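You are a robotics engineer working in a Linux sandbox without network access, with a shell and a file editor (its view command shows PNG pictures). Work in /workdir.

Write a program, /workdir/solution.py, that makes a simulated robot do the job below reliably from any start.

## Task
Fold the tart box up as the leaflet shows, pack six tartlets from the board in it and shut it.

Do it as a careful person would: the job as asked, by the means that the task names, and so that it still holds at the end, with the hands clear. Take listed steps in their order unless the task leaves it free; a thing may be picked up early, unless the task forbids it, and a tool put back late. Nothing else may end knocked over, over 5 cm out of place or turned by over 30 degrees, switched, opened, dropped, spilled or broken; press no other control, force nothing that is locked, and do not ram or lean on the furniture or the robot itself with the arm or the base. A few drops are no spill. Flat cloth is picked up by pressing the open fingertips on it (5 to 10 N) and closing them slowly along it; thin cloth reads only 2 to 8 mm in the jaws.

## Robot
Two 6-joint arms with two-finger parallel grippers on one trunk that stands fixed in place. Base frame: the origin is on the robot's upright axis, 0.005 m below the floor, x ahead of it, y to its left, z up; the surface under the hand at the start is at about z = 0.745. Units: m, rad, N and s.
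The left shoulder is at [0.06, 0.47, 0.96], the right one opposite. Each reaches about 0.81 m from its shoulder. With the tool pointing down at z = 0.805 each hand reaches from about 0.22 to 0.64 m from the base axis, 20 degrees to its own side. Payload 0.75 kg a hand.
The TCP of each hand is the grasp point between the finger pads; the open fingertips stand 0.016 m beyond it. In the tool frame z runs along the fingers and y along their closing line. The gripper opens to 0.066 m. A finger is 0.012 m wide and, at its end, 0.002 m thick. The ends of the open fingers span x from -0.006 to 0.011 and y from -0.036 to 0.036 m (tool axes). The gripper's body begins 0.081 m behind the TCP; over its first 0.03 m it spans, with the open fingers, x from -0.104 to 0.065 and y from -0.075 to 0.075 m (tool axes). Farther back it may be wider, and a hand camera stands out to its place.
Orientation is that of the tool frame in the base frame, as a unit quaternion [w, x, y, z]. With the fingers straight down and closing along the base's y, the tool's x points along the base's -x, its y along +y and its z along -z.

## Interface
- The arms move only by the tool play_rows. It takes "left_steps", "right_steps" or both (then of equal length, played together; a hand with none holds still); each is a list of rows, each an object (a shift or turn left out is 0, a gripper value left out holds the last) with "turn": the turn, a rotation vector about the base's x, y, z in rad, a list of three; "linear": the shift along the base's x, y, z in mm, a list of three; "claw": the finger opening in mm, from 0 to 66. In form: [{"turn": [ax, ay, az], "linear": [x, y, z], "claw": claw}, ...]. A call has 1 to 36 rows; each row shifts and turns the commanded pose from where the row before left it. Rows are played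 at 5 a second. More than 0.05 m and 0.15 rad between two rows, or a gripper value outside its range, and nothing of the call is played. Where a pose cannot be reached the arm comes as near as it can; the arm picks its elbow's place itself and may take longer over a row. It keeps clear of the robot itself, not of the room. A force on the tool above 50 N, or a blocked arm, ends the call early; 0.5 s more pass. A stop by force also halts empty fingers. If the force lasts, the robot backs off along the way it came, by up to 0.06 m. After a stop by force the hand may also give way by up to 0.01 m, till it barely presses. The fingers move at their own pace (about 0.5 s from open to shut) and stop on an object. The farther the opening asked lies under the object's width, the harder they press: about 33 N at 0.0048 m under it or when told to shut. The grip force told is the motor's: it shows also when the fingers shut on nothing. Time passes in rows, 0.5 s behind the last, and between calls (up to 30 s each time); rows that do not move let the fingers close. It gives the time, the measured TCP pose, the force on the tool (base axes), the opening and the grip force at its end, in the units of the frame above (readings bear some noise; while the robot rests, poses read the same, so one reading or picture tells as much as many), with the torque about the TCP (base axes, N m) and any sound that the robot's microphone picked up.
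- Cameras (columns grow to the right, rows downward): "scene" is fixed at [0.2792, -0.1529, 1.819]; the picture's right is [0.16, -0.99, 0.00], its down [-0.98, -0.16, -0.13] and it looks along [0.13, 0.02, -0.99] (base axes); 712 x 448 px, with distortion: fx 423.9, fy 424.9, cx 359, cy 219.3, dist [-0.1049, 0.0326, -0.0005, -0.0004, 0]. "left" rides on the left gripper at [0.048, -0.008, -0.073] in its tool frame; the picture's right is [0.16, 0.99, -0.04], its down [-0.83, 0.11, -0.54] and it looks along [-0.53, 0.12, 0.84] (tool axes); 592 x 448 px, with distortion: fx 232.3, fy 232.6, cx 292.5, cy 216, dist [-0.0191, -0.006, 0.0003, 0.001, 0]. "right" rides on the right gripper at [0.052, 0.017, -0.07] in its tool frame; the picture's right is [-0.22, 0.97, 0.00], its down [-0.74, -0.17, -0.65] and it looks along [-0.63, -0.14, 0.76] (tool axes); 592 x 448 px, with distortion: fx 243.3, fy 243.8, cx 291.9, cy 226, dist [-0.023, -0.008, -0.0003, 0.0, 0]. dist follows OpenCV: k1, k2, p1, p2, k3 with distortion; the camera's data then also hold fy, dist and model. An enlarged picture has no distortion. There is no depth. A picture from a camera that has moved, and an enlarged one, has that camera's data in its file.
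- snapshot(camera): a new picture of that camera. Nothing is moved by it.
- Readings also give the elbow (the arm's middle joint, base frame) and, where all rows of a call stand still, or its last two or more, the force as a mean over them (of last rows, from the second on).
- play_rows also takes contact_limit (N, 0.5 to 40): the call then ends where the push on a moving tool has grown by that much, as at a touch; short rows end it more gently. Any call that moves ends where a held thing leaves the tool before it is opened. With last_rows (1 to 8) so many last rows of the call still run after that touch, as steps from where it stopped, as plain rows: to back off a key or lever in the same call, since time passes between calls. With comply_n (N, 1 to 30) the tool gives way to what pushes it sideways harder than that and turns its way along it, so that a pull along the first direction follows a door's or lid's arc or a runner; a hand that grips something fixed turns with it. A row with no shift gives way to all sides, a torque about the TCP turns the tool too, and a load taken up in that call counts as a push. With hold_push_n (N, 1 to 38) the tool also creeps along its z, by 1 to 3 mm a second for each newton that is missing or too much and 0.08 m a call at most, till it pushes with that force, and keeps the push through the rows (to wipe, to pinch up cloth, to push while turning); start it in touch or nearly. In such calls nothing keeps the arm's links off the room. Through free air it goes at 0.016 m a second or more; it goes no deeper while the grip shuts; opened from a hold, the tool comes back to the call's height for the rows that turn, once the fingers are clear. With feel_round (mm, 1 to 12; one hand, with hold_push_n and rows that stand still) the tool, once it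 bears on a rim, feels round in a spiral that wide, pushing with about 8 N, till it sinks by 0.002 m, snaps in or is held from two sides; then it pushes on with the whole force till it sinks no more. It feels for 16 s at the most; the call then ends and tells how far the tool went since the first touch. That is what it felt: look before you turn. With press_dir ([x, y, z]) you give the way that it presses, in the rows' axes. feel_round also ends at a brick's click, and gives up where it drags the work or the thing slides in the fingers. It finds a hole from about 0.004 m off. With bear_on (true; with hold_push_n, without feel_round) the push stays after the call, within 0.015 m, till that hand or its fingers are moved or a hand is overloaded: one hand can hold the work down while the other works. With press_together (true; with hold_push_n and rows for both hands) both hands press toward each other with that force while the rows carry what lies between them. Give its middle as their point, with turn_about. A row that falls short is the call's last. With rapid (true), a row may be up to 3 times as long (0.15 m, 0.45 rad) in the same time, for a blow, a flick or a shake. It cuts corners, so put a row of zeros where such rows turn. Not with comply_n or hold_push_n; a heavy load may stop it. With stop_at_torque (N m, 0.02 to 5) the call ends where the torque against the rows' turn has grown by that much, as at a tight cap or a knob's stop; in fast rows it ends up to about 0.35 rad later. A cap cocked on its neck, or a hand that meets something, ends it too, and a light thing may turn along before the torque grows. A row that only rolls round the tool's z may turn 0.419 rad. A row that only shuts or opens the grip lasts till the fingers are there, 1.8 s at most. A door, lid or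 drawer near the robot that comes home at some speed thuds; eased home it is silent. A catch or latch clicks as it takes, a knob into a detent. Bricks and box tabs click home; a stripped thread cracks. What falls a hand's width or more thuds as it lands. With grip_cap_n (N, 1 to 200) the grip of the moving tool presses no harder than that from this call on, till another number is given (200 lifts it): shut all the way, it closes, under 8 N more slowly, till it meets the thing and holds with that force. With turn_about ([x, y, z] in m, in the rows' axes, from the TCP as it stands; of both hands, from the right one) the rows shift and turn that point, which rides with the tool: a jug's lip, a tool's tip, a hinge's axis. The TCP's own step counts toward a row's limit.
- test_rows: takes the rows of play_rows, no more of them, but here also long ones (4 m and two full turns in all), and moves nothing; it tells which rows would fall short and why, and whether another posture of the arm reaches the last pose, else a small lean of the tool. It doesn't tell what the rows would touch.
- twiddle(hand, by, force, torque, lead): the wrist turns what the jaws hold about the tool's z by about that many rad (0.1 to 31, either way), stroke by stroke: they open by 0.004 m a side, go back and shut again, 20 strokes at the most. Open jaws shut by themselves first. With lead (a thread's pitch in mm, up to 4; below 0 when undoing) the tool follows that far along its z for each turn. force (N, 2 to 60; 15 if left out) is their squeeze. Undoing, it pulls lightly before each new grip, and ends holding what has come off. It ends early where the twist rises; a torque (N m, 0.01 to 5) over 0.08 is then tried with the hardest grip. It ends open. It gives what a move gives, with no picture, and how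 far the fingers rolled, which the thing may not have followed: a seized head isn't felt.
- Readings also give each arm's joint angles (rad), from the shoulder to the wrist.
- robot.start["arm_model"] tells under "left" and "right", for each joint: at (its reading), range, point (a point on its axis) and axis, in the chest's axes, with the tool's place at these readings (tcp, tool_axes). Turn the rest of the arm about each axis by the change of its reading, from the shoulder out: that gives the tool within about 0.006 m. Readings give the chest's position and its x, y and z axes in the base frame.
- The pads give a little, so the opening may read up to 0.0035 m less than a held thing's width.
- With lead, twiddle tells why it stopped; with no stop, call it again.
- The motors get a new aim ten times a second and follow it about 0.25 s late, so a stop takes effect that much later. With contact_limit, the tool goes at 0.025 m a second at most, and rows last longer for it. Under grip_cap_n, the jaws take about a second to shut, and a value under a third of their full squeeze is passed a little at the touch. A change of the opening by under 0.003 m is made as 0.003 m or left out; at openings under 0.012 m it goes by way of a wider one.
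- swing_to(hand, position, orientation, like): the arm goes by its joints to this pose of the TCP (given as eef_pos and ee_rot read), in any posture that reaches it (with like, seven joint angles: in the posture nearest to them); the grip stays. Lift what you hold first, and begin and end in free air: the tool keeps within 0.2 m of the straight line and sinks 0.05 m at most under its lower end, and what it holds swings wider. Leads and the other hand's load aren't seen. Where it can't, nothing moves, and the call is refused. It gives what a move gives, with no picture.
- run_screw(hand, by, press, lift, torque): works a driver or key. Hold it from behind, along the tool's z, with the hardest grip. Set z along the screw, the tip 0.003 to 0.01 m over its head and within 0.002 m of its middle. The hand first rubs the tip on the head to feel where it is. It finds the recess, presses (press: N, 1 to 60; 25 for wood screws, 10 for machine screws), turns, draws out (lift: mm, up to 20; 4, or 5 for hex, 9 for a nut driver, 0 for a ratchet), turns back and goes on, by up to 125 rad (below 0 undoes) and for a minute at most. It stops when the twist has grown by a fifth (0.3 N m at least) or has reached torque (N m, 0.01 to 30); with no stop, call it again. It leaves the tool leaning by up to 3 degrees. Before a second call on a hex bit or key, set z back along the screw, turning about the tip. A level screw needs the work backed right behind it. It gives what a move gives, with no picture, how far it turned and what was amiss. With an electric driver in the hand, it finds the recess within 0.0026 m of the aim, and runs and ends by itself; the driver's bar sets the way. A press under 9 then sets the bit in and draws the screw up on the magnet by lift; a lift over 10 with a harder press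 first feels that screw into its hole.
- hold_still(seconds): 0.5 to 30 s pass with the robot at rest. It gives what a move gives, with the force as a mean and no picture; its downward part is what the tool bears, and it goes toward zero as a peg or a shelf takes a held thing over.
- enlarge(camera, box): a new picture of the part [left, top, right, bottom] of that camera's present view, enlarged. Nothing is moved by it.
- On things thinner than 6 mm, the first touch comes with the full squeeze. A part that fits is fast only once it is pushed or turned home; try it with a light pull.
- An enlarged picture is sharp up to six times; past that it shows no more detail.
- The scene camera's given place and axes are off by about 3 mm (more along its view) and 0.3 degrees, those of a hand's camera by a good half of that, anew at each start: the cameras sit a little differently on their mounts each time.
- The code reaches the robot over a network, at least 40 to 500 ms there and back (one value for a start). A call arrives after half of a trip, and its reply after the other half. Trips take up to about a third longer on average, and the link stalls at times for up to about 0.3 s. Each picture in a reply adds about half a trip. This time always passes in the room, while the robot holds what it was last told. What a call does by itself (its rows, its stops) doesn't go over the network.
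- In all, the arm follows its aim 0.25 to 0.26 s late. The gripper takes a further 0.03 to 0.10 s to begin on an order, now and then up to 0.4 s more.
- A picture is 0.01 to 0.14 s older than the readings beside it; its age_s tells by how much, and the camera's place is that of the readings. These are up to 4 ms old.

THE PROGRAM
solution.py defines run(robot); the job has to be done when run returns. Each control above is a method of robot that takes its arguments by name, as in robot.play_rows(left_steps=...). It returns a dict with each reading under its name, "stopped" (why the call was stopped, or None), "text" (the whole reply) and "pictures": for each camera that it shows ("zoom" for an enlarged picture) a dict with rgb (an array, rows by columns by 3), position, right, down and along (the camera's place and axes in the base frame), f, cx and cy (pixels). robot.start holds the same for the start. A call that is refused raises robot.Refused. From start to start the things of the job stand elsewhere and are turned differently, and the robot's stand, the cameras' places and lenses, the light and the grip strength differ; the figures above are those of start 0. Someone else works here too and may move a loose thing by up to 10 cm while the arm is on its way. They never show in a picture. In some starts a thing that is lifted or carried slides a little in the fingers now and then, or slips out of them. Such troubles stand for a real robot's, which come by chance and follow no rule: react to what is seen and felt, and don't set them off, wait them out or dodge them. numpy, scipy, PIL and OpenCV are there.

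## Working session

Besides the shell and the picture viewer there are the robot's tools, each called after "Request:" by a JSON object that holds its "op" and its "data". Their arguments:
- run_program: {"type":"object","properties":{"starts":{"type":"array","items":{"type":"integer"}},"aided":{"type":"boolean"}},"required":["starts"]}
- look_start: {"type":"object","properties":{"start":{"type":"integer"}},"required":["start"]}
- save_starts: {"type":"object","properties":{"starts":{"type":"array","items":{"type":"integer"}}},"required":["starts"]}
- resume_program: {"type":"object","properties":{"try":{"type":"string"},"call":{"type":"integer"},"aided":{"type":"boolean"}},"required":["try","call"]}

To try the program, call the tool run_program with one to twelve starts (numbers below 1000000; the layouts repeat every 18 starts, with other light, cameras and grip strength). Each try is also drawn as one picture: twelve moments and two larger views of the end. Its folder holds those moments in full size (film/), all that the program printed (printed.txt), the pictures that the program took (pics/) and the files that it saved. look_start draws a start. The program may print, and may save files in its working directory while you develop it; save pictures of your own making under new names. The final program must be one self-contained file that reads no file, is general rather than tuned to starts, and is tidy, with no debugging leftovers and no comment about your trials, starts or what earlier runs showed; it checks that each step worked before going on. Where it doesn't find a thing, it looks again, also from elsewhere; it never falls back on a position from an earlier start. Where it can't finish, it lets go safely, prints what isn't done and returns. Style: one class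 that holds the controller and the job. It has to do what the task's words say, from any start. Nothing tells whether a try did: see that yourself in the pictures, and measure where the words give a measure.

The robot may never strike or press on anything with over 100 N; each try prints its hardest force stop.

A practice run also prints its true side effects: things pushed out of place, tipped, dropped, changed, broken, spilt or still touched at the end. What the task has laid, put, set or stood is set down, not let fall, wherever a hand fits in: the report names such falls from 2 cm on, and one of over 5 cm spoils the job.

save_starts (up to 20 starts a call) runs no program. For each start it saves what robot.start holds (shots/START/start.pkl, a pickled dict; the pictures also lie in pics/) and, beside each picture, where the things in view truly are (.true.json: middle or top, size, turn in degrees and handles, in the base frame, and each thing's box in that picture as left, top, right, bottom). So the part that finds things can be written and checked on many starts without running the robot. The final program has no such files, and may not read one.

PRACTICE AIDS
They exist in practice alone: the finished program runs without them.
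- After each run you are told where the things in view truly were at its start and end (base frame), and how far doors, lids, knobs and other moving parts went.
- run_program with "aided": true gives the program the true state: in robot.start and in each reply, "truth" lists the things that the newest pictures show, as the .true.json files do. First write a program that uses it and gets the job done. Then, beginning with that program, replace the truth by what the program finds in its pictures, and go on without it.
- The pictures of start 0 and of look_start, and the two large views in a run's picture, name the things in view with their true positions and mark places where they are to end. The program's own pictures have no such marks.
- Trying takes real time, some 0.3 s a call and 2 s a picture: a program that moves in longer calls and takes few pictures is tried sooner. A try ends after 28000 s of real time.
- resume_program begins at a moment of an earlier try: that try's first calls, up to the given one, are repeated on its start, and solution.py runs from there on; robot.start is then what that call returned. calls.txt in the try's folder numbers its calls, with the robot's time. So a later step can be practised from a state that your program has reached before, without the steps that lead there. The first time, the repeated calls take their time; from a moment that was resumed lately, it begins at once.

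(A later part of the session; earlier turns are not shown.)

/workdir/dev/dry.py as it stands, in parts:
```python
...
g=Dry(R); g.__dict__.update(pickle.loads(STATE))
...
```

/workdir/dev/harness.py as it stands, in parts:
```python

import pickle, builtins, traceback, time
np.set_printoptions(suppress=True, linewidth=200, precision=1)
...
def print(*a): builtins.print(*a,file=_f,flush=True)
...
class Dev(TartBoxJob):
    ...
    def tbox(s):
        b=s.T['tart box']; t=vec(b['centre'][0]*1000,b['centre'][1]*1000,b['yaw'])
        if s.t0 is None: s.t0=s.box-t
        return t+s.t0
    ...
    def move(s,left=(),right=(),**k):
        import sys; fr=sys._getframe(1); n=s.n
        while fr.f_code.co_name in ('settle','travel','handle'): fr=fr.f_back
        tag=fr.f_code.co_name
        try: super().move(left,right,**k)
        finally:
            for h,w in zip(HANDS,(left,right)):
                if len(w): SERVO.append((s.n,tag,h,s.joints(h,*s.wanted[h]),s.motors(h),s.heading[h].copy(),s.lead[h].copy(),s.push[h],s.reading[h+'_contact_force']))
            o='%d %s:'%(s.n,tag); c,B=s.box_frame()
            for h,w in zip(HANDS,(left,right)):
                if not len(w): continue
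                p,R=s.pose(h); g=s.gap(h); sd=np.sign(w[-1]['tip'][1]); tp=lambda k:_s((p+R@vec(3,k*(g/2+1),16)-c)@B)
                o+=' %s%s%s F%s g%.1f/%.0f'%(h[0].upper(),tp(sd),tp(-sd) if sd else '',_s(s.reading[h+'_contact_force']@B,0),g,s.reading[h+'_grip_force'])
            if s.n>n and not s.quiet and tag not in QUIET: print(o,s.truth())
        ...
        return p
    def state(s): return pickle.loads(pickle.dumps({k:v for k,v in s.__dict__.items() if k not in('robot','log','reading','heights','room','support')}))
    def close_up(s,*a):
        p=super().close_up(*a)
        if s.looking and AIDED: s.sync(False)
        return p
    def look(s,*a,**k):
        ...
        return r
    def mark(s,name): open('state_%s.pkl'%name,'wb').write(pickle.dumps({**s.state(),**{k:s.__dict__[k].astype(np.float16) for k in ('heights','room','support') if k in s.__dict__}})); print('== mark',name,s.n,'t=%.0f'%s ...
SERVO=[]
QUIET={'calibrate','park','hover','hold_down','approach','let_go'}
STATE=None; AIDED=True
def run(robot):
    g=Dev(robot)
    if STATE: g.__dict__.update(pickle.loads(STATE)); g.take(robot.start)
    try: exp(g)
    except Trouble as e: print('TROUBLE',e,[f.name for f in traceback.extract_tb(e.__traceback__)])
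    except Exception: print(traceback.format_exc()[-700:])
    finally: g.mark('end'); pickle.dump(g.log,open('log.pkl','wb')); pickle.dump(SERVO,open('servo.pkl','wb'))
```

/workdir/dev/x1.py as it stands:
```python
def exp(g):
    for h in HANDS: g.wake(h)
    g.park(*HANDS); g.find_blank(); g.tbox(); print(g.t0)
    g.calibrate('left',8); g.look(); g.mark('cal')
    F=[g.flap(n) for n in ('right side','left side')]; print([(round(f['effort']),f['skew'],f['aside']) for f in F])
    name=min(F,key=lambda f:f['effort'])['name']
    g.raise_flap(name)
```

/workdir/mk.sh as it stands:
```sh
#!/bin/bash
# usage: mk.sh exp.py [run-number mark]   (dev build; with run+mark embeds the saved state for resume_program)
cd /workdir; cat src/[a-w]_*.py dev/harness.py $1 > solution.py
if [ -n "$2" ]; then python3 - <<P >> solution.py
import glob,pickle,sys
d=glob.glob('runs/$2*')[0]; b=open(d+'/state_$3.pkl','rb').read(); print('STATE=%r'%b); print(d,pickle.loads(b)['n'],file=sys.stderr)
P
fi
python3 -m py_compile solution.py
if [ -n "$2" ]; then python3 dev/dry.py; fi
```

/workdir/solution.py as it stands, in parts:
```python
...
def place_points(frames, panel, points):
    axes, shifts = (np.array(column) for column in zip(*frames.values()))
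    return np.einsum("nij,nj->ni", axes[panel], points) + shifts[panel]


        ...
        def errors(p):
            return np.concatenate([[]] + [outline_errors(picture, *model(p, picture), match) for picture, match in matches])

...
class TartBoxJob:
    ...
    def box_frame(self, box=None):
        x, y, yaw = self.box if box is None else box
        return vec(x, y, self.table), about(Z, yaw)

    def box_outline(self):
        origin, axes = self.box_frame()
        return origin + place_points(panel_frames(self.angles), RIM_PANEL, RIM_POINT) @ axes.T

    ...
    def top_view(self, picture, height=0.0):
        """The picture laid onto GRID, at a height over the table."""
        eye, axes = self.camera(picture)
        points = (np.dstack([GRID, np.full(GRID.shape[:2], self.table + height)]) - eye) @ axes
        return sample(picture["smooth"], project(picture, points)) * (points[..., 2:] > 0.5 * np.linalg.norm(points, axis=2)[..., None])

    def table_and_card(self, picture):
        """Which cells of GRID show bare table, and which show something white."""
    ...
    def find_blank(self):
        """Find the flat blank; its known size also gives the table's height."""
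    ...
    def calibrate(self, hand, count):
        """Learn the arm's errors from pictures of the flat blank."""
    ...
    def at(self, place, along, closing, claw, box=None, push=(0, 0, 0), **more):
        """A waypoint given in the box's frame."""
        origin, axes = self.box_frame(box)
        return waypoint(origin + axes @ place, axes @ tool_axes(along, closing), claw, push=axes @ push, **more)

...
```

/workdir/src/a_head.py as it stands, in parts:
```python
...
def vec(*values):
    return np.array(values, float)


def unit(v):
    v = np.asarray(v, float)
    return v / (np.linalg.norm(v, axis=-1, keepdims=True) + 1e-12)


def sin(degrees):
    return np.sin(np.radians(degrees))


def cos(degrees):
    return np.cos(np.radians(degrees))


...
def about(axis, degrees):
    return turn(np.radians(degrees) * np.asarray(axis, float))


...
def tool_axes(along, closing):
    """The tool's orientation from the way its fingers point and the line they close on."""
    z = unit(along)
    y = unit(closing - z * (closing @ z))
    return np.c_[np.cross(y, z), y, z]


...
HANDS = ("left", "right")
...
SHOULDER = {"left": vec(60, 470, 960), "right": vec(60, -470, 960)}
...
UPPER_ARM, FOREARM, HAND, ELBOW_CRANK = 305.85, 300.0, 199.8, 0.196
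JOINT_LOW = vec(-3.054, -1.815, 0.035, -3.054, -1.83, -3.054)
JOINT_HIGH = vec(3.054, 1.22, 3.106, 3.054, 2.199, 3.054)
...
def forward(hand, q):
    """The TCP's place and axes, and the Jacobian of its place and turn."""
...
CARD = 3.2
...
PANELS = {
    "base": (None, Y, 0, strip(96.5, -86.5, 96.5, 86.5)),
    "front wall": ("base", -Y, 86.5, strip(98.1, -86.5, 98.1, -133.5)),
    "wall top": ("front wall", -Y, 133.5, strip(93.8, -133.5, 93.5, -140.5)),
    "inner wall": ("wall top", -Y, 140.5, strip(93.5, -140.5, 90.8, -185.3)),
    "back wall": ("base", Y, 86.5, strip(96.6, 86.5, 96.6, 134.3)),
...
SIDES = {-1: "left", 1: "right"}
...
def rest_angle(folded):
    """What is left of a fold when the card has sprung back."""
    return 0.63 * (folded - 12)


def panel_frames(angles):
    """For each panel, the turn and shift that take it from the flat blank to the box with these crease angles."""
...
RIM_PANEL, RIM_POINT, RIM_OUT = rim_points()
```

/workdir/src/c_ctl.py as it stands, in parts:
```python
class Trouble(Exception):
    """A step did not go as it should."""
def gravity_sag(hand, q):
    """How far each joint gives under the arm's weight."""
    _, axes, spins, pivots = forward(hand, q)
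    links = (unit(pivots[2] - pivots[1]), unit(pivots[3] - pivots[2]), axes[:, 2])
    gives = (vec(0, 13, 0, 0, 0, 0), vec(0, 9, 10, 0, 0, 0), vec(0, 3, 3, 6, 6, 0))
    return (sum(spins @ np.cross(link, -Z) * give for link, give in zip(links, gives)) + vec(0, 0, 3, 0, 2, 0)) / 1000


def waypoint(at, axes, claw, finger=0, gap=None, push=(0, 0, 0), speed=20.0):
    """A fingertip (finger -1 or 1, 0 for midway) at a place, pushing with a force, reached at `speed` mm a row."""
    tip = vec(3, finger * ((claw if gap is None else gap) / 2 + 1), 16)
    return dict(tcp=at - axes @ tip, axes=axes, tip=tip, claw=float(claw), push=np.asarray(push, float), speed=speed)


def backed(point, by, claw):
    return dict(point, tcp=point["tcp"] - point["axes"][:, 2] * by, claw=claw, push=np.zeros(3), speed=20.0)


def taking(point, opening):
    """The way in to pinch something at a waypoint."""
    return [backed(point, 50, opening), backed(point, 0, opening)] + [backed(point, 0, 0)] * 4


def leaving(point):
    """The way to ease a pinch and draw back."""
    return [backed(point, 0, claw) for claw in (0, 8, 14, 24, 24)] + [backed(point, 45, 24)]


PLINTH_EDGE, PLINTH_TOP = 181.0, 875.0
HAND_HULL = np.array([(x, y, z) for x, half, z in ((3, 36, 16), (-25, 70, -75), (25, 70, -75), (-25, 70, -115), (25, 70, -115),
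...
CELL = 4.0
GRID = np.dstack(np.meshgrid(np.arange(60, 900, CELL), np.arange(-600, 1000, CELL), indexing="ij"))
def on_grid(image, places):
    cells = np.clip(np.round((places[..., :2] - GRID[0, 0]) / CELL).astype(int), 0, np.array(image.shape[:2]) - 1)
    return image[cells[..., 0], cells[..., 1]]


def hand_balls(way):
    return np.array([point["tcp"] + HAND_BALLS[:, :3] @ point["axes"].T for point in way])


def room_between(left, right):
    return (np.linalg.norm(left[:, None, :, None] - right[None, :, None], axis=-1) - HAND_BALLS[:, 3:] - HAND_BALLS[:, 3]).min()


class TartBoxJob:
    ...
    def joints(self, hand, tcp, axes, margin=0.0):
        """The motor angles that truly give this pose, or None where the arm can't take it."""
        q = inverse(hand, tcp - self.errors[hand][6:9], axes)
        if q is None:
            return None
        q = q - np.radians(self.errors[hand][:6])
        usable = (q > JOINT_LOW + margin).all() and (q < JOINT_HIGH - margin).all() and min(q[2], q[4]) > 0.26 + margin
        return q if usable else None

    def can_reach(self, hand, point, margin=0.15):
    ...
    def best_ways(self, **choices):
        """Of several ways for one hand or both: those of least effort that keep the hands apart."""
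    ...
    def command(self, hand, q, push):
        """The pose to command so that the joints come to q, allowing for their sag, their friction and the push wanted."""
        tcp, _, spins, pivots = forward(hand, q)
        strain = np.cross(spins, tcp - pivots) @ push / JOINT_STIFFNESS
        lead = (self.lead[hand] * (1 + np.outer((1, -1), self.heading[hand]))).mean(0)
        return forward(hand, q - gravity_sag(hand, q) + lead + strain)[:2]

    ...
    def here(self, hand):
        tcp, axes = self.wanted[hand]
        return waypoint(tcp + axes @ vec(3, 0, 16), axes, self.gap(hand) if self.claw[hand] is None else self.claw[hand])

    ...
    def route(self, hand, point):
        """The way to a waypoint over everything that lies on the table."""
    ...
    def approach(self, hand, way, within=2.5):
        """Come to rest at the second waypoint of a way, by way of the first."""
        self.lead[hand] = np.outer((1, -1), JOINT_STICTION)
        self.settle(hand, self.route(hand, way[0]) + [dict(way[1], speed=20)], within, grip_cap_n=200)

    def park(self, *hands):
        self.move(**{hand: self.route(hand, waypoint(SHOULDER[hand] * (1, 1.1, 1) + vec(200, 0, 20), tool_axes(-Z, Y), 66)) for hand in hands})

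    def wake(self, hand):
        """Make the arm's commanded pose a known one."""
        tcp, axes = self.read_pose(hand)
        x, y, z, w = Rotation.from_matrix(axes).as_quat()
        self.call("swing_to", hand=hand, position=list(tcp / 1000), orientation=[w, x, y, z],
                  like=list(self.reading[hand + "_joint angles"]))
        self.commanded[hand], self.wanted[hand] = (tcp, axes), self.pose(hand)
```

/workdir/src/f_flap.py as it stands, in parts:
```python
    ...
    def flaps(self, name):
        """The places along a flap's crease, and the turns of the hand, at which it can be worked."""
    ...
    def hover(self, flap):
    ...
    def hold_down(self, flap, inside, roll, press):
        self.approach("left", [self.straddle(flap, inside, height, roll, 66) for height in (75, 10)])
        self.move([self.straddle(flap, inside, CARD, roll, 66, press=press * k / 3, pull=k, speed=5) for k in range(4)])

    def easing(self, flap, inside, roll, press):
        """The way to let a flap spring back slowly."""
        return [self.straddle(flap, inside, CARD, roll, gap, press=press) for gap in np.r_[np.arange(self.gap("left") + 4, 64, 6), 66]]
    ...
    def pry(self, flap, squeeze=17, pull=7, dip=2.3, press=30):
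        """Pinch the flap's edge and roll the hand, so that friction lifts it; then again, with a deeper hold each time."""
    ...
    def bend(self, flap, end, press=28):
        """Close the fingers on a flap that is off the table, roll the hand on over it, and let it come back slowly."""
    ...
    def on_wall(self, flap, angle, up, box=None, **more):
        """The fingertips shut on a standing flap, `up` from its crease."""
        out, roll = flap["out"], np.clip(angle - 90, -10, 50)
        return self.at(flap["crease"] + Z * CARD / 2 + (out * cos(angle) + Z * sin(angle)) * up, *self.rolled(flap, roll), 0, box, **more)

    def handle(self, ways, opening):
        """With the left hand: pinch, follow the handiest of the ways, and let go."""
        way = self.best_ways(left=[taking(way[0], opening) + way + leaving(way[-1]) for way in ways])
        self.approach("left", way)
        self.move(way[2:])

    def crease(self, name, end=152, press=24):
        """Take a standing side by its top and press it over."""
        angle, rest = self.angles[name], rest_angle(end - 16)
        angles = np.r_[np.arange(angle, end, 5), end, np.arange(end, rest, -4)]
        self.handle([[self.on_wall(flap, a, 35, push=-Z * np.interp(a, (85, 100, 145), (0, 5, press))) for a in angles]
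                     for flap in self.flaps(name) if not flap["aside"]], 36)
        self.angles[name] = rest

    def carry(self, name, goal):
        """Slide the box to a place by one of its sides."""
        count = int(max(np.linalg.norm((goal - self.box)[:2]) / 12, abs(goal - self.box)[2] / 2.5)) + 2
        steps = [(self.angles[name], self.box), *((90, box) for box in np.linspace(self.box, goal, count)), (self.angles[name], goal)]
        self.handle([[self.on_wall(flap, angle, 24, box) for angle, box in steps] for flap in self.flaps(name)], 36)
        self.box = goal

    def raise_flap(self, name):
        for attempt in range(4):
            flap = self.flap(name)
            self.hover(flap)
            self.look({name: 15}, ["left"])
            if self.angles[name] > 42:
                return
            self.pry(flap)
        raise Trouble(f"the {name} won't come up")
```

View /tmp/m.png

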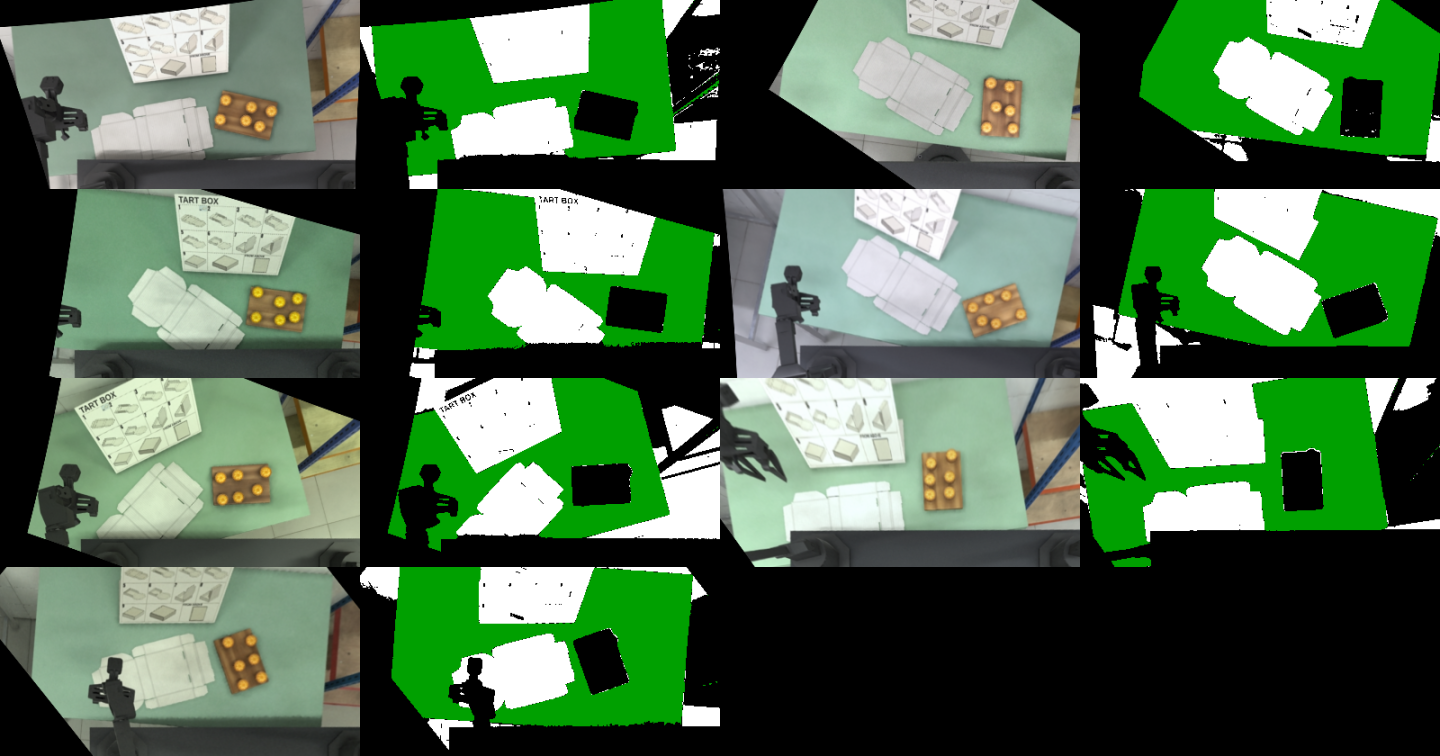

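```bash
cd /workdir && cat > src/e_plan.py <<'P'

    # ---- Where on the table the box is worked on

    def map_table(self, picture):
        """Note the table's top, the board, and what else stands about."""
        def cleaned(mask):
            mask = cv2.morphologyEx(mask.astype(np.uint8), cv2.MORPH_OPEN, np.ones((3, 3)))
            return cv2.morphologyEx(mask, cv2.MORPH_CLOSE, np.ones((9, 9)))

        def filled(cells):
            return cv2.fillConvexPoly(np.zeros(GRID.shape[:2], np.uint8), cv2.convexHull(np.round(cells).astype(np.int32)), 1)

        def largest(mask):
            outlines = cv2.findContours(cleaned(mask), cv2.RETR_EXTERNAL, cv2.CHAIN_APPROX_SIMPLE)[0]
            if not outlines:
                raise Trouble("the table or the board is not to be seen")
            return filled(max(outlines, key=cv2.contourArea))

        view, (table, white) = self.top_view(picture), self.table_and_card(picture)
        own = filled((self.box_outline()[:, :2] - GRID[0, 0])[:, ::-1] / CELL)
        self.support = largest(table | own)
        self.board = largest(self.support & (view[..., 0] > 1.35 * view[..., 2] + 5) & ~table & ~white)
        tall = cleaned(white & self.support & (1 - cv2.dilate(own | self.board, np.ones((5, 5)))))
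        self.heights = np.minimum(tall * 10 + 2.2 * CELL * cv2.distanceTransform(tall, cv2.DIST_L2, 5), 270) + self.board * (BOARD + TARTLET_HEIGHT)
        self.room = CELL * cv2.distanceTransform((self.heights == 0).astype(np.uint8), cv2.DIST_L2, 5)

    def clearance(self, boxes):
        """How far the box, as it is now, would be from other things at each of these places."""
        outline = place_points(panel_frames(self.angles), RIM_PANEL, RIM_POINT)[:, :2].astype(np.float32)
        corners = cv2.convexHull(outline)[:, 0]
        points = [a + (b - a) * part for a, b in zip(corners, np.roll(corners, 1, 0)) for part in np.arange(0, 1, 25 / np.linalg.norm(b - a))]
        return np.min([on_grid(self.room, on_boxes(boxes, *point)) for point in points], 0)

    def work_place(self, stage):
        """The best place for the box while its "front" or its "back" is folded, or while it is "packed"."""
        boxes = np.stack(np.meshgrid(np.arange(340, 440, 4), np.arange(-60, 360, 4), np.arange(-20, 21, 2.5)), -1).reshape(-1, 3)

        def beyond(hand, reach, x, y):
            return np.linalg.norm(on_boxes(boxes, x, y) - SHOULDER[hand][:2], axis=1) - reach

        def too_near(x, *ys):
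            return PLINTH_EDGE + self.errors["left"][6] + 25 - np.max([on_boxes(boxes, x, y)[:, 0] for y in ys], 0)

        shortfalls = [2 * (20 - self.clearance(boxes))]
        shortfalls += [50 - 50 * on_grid(self.support, on_boxes(boxes, -85, y)) for y in (-80, 80, 260)]
        if stage == "front":
            shortfalls += [2 * too_near(-189, -45, 45), 12 - on_grid(self.room, on_boxes(boxes, -68, -215)),
                           0.5 * beyond("right", 695, -68, -66), beyond("left", 570, 100, -126)]
        elif stage == "back":
            shortfalls += [2 * too_near(-174, 205, 250), 0.5 * beyond("right", 670, -96, -53), beyond("left", 550, 100, 0)]
        else:
            shortfalls += [2 * too_near(-172, -110), 0.1 * beyond("right", 570, 56, 32), beyond("left", 560, -96, 45)]
        cost = (np.maximum(shortfalls, 0) ** 2).sum(0) + 0.3 * boxes[:, 2] ** 2 + 0.02 * np.linalg.norm(boxes - self.box, axis=1)
        return boxes[cost.argmin()]

    def slide_way(self, goal):
        """The places through which the box gets to the goal with the most room to spare."""
        count = int(max(np.linalg.norm((goal - self.box)[:2]) / 12, abs(goal - self.box)[2] / 2.5)) + 2
        bows = [vec(x, y, 0) for x in range(-60, 61, 20) for y in range(-60, 61, 20)]
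        ways = np.linspace(self.box, goal, count) + np.array([np.outer(sin(np.linspace(0, 180, count)), bow) for bow in bows])
        squeeze = np.maximum(20 - self.clearance(ways.reshape(-1, 3)), 0).reshape(len(bows), -1)
        return ways[((squeeze ** 2).mean(1) + 0.3 * np.linalg.norm(bows, axis=1)).argmin()]
P
cat > src/g_front.py <<'P'

    # ---- The sides and the front

    def fold_sides(self):
        names = sorted((side + " side" for side in SIDES.values()), key=lambda name: self.flap(name)["effort"])
        self.raise_flap(names[0])
        self.carry("front")
        self.crease(names[0])
        self.carry("front")
        self.raise_flap(names[1])
        self.crease(names[1])
        self.carry("front")

    def leaning(self, hand, lean, aside=0.0):
        """The way the fingers point, in the box's frame, when a hand leans back towards its shoulder."""
        origin, axes = self.box_frame()
        return unit((origin - SHOULDER[hand]) * (1, 1, 0)) @ axes @ about(Z, -aside) * sin(lean) - Z * cos(lean)

    def ear_ways(self, name, far=158):
        """Ways for the left hand to twist an ear in by its free end."""
        wall, out, _, corners = PANELS[name]

        def on_ear(angle, side, sense, lean):
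            axes, shift = panel_frames({wall: side, name: angle})[name]
            place = axes @ (PANELS[wall][1] * 127.5 + out * (abs(corners[1][1]) - 17) + Z * CARD / 2) + shift
            return self.at(place, self.leaning("left", lean) + Z - axes @ PANELS[wall][1], axes[:, 2] * sense, 0)

        angle, side = self.angles[name], self.angles[wall]
        steps = [(angle, side)] + [(a, max(side, 84)) for a in np.r_[np.linspace(angle, far, 12), far, np.linspace(far, rest_angle(far), 8)]]
        return [pinching([on_ear(*step, sense, lean) for step in steps], 36) for sense in (1, -1) for lean in (0, 6, 12)]

    def fold_front_ear(self, sign):
        """The right hand presses the blank down while the left folds the ear."""
        def pressing(x, lean, closing):
            return [self.at(vec(x, -170, height), self.leaning("right", lean), closing, 0, push=-Z * press, speed=5)
                    for height, press in ((70, 0), (12, 0), (CARD, 0), (CARD, 8), (CARD, 15))]

        name = SIDES[sign] + " front ear"
        way = self.best_ways(left=self.ear_ways(name))
        _, hold = self.best_ways(left=[way], right=[pressing(-sign * x, lean, about(Z, yaw)[0])
                                                    for x in (35, 70) for lean in (20, 30, 40) for yaw in range(0, 360, 45)])
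        self.follow("right", hold, within=4)
        self.follow("left", way)
        self.angles[name] = 82
        self.park(*HANDS)
        self.look({name: 10})

    def roll_front_wall(self):
        """The left hand tips the box; the right gets a finger under the front wall, stands it up and rolls it over."""
        def sweep(leans, aside):
            steps = [(-135, 70, 0, 0), (-120, 9, 0, 0), (-88, 11, 0, 0)]
            steps += [(-84 * cos(a), 84 * sin(a), 2 * sin(a), 2 * cos(a)) for a in range(18, 91, 12)]
            steps += [(10, 81, 4, -2), (17, 73, 3, -5), (20, 62, 2, -8), (20, 52, 1, -12), (20, 50, 0, -16)]
            return [self.at(vec(-68, s - 86.5, z), self.leaning("right", np.interp(s, (-88, 0), leans), aside), Y, 28, finger=-1,
                            push=vec(0, ahead, up), speed=8) for s, z, ahead, up in steps]

        def grip(flap):
            origin, axes = self.box_frame()
            pivot, tilt, upright = origin + axes @ X * 100, about(axes @ Y, 9), self.on_wall(flap, 89, 28, speed=5)
            tipped = dict(upright, tcp=pivot + tilt @ (upright["tcp"] - pivot), axes=tilt @ upright["axes"])
            return taking(self.on_wall(flap, self.angles["left side"], 28), 36) + [upright, tipped]

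        hold, way = self.best_ways(left=[grip(flap) for flap in self.flaps("left side") if flap["crease"][1] > 20 and not flap["skew"]],
                                   right=[sweep((first, last), aside) for first in (35, 40) for last in (35, 40, 45, 50, 55) for aside in (-20, 0, 12, 20)])
        upright = hold[-2]
        self.follow("left", hold)
        self.follow("right", way[:3])
        self.move([dict(upright, push=-Z * press) for press in (0, 10, 20)])
        for k in (slice(3, 7), slice(7, 10), *[slice(n, n + 1) for n in range(10, 15)]):  # DEV
            self.move(right=way[k])
        self.move(leaving(upright))
        self.angles.update({"front wall": 90, "wall top": 90, "inner wall": 5, "left side": 90, "right side": 90,
                            "left front ear": 90, "right front ear": 90})

    def lock_front_wall(self, x=55):
        """One finger of the left hand backs the front wall while the other turns the inner wall down, till its tabs click in."""
        def astride(sense, lean):
            steps = [(42, 110, 56, 0), (42, 58, 56, 0)]
            for a in range(0, 61, 12):
                s, z = 7 + (34 + a / 8) * cos(a) + 2 * sin(a), 49 - (34 + a / 8) * sin(a)
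                steps.append((s, z, s + np.interp(a, (15, 50), (13, 1)), 8 * cos(a)))
            steps += [(s, z, 0, 0) for s, z in ((20, 12), (12, 14), (10, 16), (10, 16), (10, 16), (10, 16))]
            steps += [(10, 13, 0, press) for press in (8, 16, *[24] * 10, 10)]
            return [self.at(vec(x, s - 86.5, z), -Z * cos(lean) + X * sin(lean), Y * sense, claw, finger=sense, gap=max(claw, s),
                            push=-Z * press, speed=5) for s, z, claw, press in steps]

        way = self.best_ways(left=[astride(sense, lean) for sense in (1, -1) for lean in (-8, 0, 8)])
        self.approach("left", way, within=2)
        for k in (2, 3, 4, 5):  # DEV
            self.move(way[k:k + 1])
        self.park("right")
        self.move(way[6:8])
        self.move(way[8:14])
        self.move(way[14:])
        self.move(leaving(way[-1]))
        self.angles["inner wall"] = 90
        self.park("left")
        self.look({"front wall": 10})

    def fold_front(self):
        for sign in SIDES:
            self.fold_front_ear(sign)
        self.mark("ears")  # DEV
        self.roll_front_wall()
        self.look()
        self.mark("S1")  # DEV
        self.lock_front_wall()
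P
cat > src/h_back.py <<'P'

    # ---- The back and the lid

    def astride(self, name, angles, place, along, sense):
        """The fingertips shut on a panel. The place and the way they point are given as on the flat blank."""
        axes, shift = panel_frames(angles)[name]
        return self.at(axes @ vec(*place, CARD / 2) + shift, axes @ along, axes[:, 2] * sense, 0)

    def hold_box(self):
        """The right hand takes the near side by its front end, with its bulk turned away from the lid."""
        grips = [self.astride("left side", {"left side": 89}, (-129.5, -53), X * cos(lean) + Y * sin(lean), sense)
                 for sense in (1, -1) for lean in (35, 40)]
        way = self.best_ways(right=[taking(grip, 30) + [dict(grip, push=-Z * 12)] for grip in grips if grip["axes"][2, 0] > 0])
        self.follow("right", [dict(way[1], tcp=way[1]["tcp"] + Z * 45)] + way[1:])
        return way[-1]

    def release_box(self, grip):
        away = self.box_frame()[1] @ vec(0, -16, 22)
        self.move(right=[backed(grip, 0, claw) for claw in (0, 30, 30)] + [dict(backed(grip, 0, 30), tcp=grip["tcp"] + away * k) for k in (1, (4, 4, 1))])

    def fold_back_ears(self):
        names = [side + " back ear" for side in SIDES.values()]
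        grip = self.hold_box()
        self.look()
        for name in names:
            self.follow("left", self.best_ways(left=self.ear_ways(name)))
            self.angles[name] = 83
        self.release_box(grip)
        self.park(*HANDS)
        self.look(dict.fromkeys(names, 10))

    def fold_wing(self, name):
        self.raise_flap(name)
        self.bend(self.flap(name), 174)

    def raise_back_wall(self):
        """While the right hand holds the box, the left swings the lid up by its flap."""
        def swing(sense, skew):
            backs = np.r_[np.linspace(self.angles["back wall"], 92, 12), np.linspace(92, 35, 8)]
            return pinching([self.astride("lid flap", {"back wall": back, "lid flap": self.angles["lid flap"]}, (0, 321),
                                          -Y * cos(skew) + X * sin(skew), sense) for back in backs], 32)

        grip = self.hold_box()
        self.look({"lid flap": 5})
        self.follow("left", self.best_ways(left=[swing(sense, skew) for sense in (1, -1) for skew in (0, 15, -15, 30, -30)]))
        self.angles["back wall"] = 28
        self.release_box(grip)
        self.park(*HANDS)
        self.look({"back wall": 8})

    def fold_back(self):
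        self.carry("back")
        self.fold_back_ears()
        self.mark("be")  # DEV
        for side in SIDES.values():
            self.fold_wing(side + " lid wing")
        self.raise_flap("lid flap")
        self.mark("flat")  # DEV
        self.raise_back_wall()
P
python3 - <<'P'
s=open('/workdir/src/f_flap.py').read()
i=s.index("    def handle(")
s=s[:i]+'''    def crease(self, name, end=152, press=24):
        """Take a standing side by its top and press it over."""
        angle, rest = self.angles[name], rest_angle(end - 16)
        angles = np.r_[np.arange(angle, end, 5), end, np.arange(end, rest, -4)]
        self.follow("left", self.best_ways(left=[
            pinching([self.on_wall(flap, a, 35, push=-Z * np.interp(a, (85, 100, 145), (0, 5, press))) for a in angles], 36)
            for flap in self.flaps(name) if not flap["aside"]]))
        self.angles[name] = rest
        self.look({name: 10})

    def carry(self, stage):
        """Slide the box by one of its sides to where the next stage is best done."""
        goal = self.work_place(stage)
        print("goal", stage, goal, self.clearance(goal[None]))  # DEV
        if (abs(goal - self.box) < (7, 12, 4)).all():
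            return
        boxes = self.slide_way(goal)
        name = max((side + " side" for side in SIDES.values()), key=lambda name: self.angles[name] > 40)
        steps = [(self.angles[name], self.box), *((90, box) for box in boxes), (self.angles[name], goal)]
        self.follow("left", self.best_ways(left=[pinching([self.on_wall(flap, angle, 26, box) for angle, box in steps], 36)
                                                 for flap in self.flaps(name)]))
        self.box = goal
        self.look()

    def raise_flap(self, name):
        for _ in range(4):
            flap = self.flap(name)
            self.hover(flap)
            self.look({name: 15}, ["left"])
            if self.angles[name] > 42:
                return
            self.pry(flap)
        raise Trouble(f"the {name} won't come up")
'''
s=s.replace('''press=press * k / 3, pull=k, speed=5) for k in range(4)])
''','''press=press * k / 3, pull=k, speed=5) for k in range(4)])
        tcp, axes = self.pose("left")
        self.errors["left"][8] -= 0.6 * np.clip((tcp + axes @ vec(3, -34 * flap["sense"], 16))[2] - self.table - CARD, -4, 4)
''')
open('/workdir/src/f_flap.py','w').write(s)

s=open('/workdir/src/c_ctl.py').read()
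s=s.replace('''PLINTH_EDGE, PLINTH_TOP =''','''def pinching(way, opening):
    return taking(way[0], opening) + way + leaving(way[-1])


BOARD, TARTLET_HEIGHT, TARTLET_RADIUS = 12.0, 22.0, 25.0
PLINTH_EDGE, PLINTH_TOP =''',1)
s=s.replace('''def hand_balls''','''def on_boxes(boxes, x, y):
    """Where a point of the box lies on the table, for each of several places of the box."""
    c, s = cos(boxes[:, 2]), sin(boxes[:, 2])
    return boxes[:, :2] + np.c_[x * c - y * s, x * s + y * c]


def hand_balls''',1)
s=s.replace('''        return forward(hand, q - gravity_sag(hand, q) + lead + strain)[:2]''','''        return forward(hand, np.clip(q - gravity_sag(hand, q) + lead + strain, JOINT_LOW + 0.01, JOINT_HIGH - 0.03))[:2]''')
s=s.replace('''    def park(self, *hands):
        self.move(**{hand: self.route(hand, waypoint(SHOULDER[hand] * (1, 1.1, 1) + vec(200, 0, 20), tool_axes(-Z, Y), 66)) for hand in hands})
''','''    def follow(self, hand, way, within=2.5):
        self.approach(hand, way, within)
        self.move(**{hand: way[2:]})

    def park(self, *hands):
        self.move(**{hand: self.route(hand, waypoint(PARKED[hand], tool_axes(-Z, Y), 66)) for hand in hands})
''')
s=s.replace("LANE = ",'PARKED = {"left": vec(240, 660, 980), "right": vec(260, -520, 980)}\nLANE = ')
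s=s.replace("usable = (q > JOINT_LOW + margin).all() and (q < JOINT_HIGH - margin).all() and min(q[2], q[4]) > 0.26 + margin\n        return q if usable else None","return q if (q > JOINT_LOW + margin).all() and (q < JOINT_HIGH - margin).all() else None")
open('/workdir/src/c_ctl.py','w').write(s)
s=open('/workdir/src/a_head.py').read()
s=s.replace("JOINT_LOW = vec(-3.054, -1.815, 0.035, -3.054, -1.83, -3.054)","JOINT_LOW = vec(-3.054, -1.815, 0.26, -3.054, 0.26, -3.054)      # elbow and wrist stay short of straight")
open('/workdir/src/a_head.py','w').write(s)
s=open('/workdir/dev/harness.py').read()
s=s.replace("'heights','room','support')}))\n    def close","'heights','room','support','board')}))\n    def close")
s=s.replace("open('state_%s.pkl'%name,'wb').write(pickle.dumps({**s.state(),**{k:s.__dict__[k].astype(np.float16) for k in ('heights','room','support') if k in s.__dict__}}))","open('state_%s.pkl'%name,'wb').write(zlib.compress(pickle.dumps({**s.state(),**{k:np.minimum(s.__dict__[k],250).astype(s.__dict__[k].dtype).round() for k in ('heights','room','support','board') if k in s.__dict__},'stage':name})))")
s=s.replace("import pickle,","import zlib, pickle,").replace("pickle.loads(STATE)","pickle.loads(zlib.decompress(STATE))").replace("'travel','handle')","'travel','follow')")
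s=s.replace("'let_go'}","'lift_off','pry','carry','release_box','hold_box'}")
open('/workdir/dev/harness.py','w').write(s)
s=open('/workdir/mk.sh').read().replace("import glob,","import zlib,glob,").replace("pickle.loads(b)","pickle.loads(zlib.decompress(b))").replace("if [ -n \"$2\" ]; then python3 dev/dry.py; fi\n","")
open('/workdir/mk.sh','w').write(s)
open('/workdir/dev/x1.py','w').write('''def survey(g):
    for h in HANDS: g.wake(h)
    g.park(*HANDS); g.map_table(g.find_blank()); g.tbox()
    g.close_up(np.c_[GRID[g.board>0],np.full(g.board.sum(),g.table)],20)
    g.calibrate('left',8); g.park('left'); g.calibrate('right',6); g.park('right'); g.look()
STAGES=[('cal',survey),('sides',Dev.fold_sides),('front',Dev.fold_front),('back',Dev.fold_back)]
def exp(g):
    names=[n for n,_ in STAGES]
    for n,f in STAGES[names.index(g.stage)+1 if STATE else 0:]: f(g); g.mark(n)
''')
open('/workdir/dev/dry.py','w').write('''# dry run of solution.py on parked pictures of runs: python3 dev/dry.py 067_start3 ...   (reach / room only)
import os,pickle,sys,time; os.chdir('/tmp'); G={}; exec(compile(open('/workdir/solution.py').read(),'/workdir/solution.py','exec'),G); globals().update({k:v for k,v in G.items() if k!='print'})
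G['print']=lambda *a:print(*a) if a[0] in('goal','plan') else None
class Dry(Dev):
    def pose(s,h,*a,**k): return s.wanted[h] if hasattr(s,'wanted') and not a else super().pose(h,*a,**k)
    def motors(s,h):
        q=s.joints(h,*s.wanted[h]) if hasattr(s,'wanted') else None
        return super().motors(h) if q is None else q
    def gap(s,h): return s.claw[h] or 50
    def play(s,c,o):
        for h in c[-1]: s.claw[h]=c[-1][h][2]
        s.rows+=len(c)+5; return [],None
    def move(s,left=(),right=(),**k):
        fr=sys._getframe(1)
        while fr.f_code.co_name in('settle','travel','follow','approach','park'): fr=fr.f_back
        tag='%s:%d'%(fr.f_code.co_name,fr.f_lineno)
        W=[list(w) or [s.here(h)] for h,w in zip(HANDS,(left,right))]
        r=room_between(*map(hand_balls,W)); bad=['%s%d/%d'%(h[0],i,len(w)) for h,w in zip(HANDS,(left,right)) for i,p in enumerate(w) if not s.can_reach(h,p,0)]
        if r<10 or bad: print('  ',tag,'room %.0f'%r,*bad[:6])
        TartBoxJob.move(s,left,right,**k)
    def call(s,*a,**k): return s.reading
    sync=mark=look=wake=lambda s,*a,**k:None
def make(run):
    class R: start=pickle.load(open('/workdir/shots/%d/start.pkl'%(int(run.split('start')[1])%18),'rb'))
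    R.start['left_grip_force']=10
    L=pickle.load(open('/workdir/runs/%s/log.pkl'%run,'rb')); g=Dry(R); g.rows=0; st=[e for e in L if e['look']][0]['state']
    for k in('box','table','errors'): setattr(g,k,st[k])
    p=dict(L[0]['pic']); p['rgb']=cv2.imdecode(L[0]['png'],1); p['smooth']=cv2.GaussianBlur(p['rgb'].astype(np.float32),(0,0),.7)
    g.park(*HANDS); g.map_table(p); return g
if __name__=='__main__':
  for run in sys.argv[1:]:
    print(run); g=make(run); t=time.time()
    try:
        for n,f in STAGES[1:]: f(g)
        print('dry ok, cpu %.0f s, sim %.0f s'%(time.time()-t,g.rows/5))
    except Trouble as e: print('TROUBLE',e,['%s:%d'%(f.name,f.lineno) for f in traceback.extract_tb(e.__traceback__)])
''')
P
./mk.sh dev/x1.py; python3 dev/dry.py 066_start4 067_start{3,5,8,9,11,17}
```

```text
066_start4
goal front [392. 256.   5.] [20.]
   carry:915 room 617 l14/21 l15/21 l16/21 l17/21 l18/21 l19/21
   crease:900 room 646 l3/4
   crease:900 room 610 l0/51 l1/51 l2/51 l3/51 l4/51 l5/51
goal front [392.  264.    2.5] [20.]
goal front [392.  264.    2.5] [20.]
   fold_front_ear:971 room -26
   fold_front_ear:971 room -39
   fold_front_ear:973 room -19
   lock_front_wall:1016 room 2
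goal back [372.  212.   -2.5] [20.]
   hold_box:1049 room -32
   hold_box:1049 room 9
   fold_back_ears:1061 room 3
dry ok, cpu 6 s, sim 514 s
067_start3
goal front [400. 232.   0.] [200.8]
goal front [400. 232.   0.] [200.8]
goal front [400. 232.   0.] [208.]
   lock_front_wall:1018 room 10
   lock_front_wall:1018 room 10
goal back [400. 204.   0.] [243.2]
   hold_box:1049 room -32
   hold_box:1049 room 9
   fold_back_ears:1061 room 5
dry ok, cpu 7 s, sim 518 s
067_start5
goal front [384. 216.   0.] [20.]
goal front [384. 216.   0.] [36.]
   crease:900 room 522 l7/8
   crease:900 room 593 l0/51 l1/51 l2/51 l3/51 l4/51
goal front [384. 216.   0.] [36.]
   fold_front_ear:971 room 6
   lock_front_wall:1016 room 5
   lock_front_wall:1018 room 4
   lock_front_wall:1018 room 4
   lock_front_wall:1018 room 5
   lock_front_wall:1018 room 7
   lock_front_wall:1019 room -8
goal back [384. 212.   0.] [47.2]
   fold_back_ears:1061 room -2
dry ok, cpu 6 s, sim 517 s
067_start8
goal front [404. 236.   0.] [69.5]
goal front [404. 236.   0.] [69.5]
goal front [404. 236.   0.] [91.9]
   lock_front_wall:1018 room 10
goal back [396. 208.   0.] [116.7]
   hold_box:1049 room -32
   hold_box:1049 room 9
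   fold_back_ears:1061 room 3
dry ok, cpu 7 s, sim 514 s
067_start9
goal front [380.  272.   17.5] [20.]
goal front [380.  272.   17.5] [20.]
   hold_down:824 room 581 l2/4 l3/4
   crease:900 room 530 l0/51 l1/51 l2/51 l3/51 l4/51
goal front [380.  272.   17.5] [20.]
   fold_front_ear:970 room 69 r5/7 r6/7
TROUBLE the right arm can't reach there ['<module>:34', 'fold_front:1030', 'fold_front_ear:970', 'follow:552', 'approach:549', 'settle:511', 'move:20', 'move:486', 'path:468']
067_start11
goal front [396.  228.   -7.5] [0.]
goal front [384. 300.  10.] [11.2]
   carry:915 room 551 l3/4
   carry:915 room 587 l0/21 l1/21 l2/21 l3/21 l4/21 l5/21
   hold_down:824 room 619 l3/4
   crease:900 room 568 l0/51 l1/51 l2/51 l3/51 l4/51 l5/51
goal front [384. 300.  10.] [11.2]
   fold_front_ear:970 room 80 r5/7 r6/7
TROUBLE the right arm can't reach there ['<module>:34', 'fold_front:1030', 'fold_front_ear:970', 'follow:552', 'approach:549', 'settle:511', 'move:20', 'move:486', 'path:468']
067_start17
goal front [400. 236.   0.] [28.8]
goal front [400. 236.   0.] [28.8]
goal front [400. 236.   0.] [28.8]
   fold_front_ear:971 room 6
   lock_front_wall:1018 room 9
   lock_front_wall:1018 room 10
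goal back [396. 208.   0.] [87.9]
   hold_box:1049 room -32
   hold_box:1049 room 9
   fold_back_ears:1061 room 3
dry ok, cpu 7 s, sim 510 s
```

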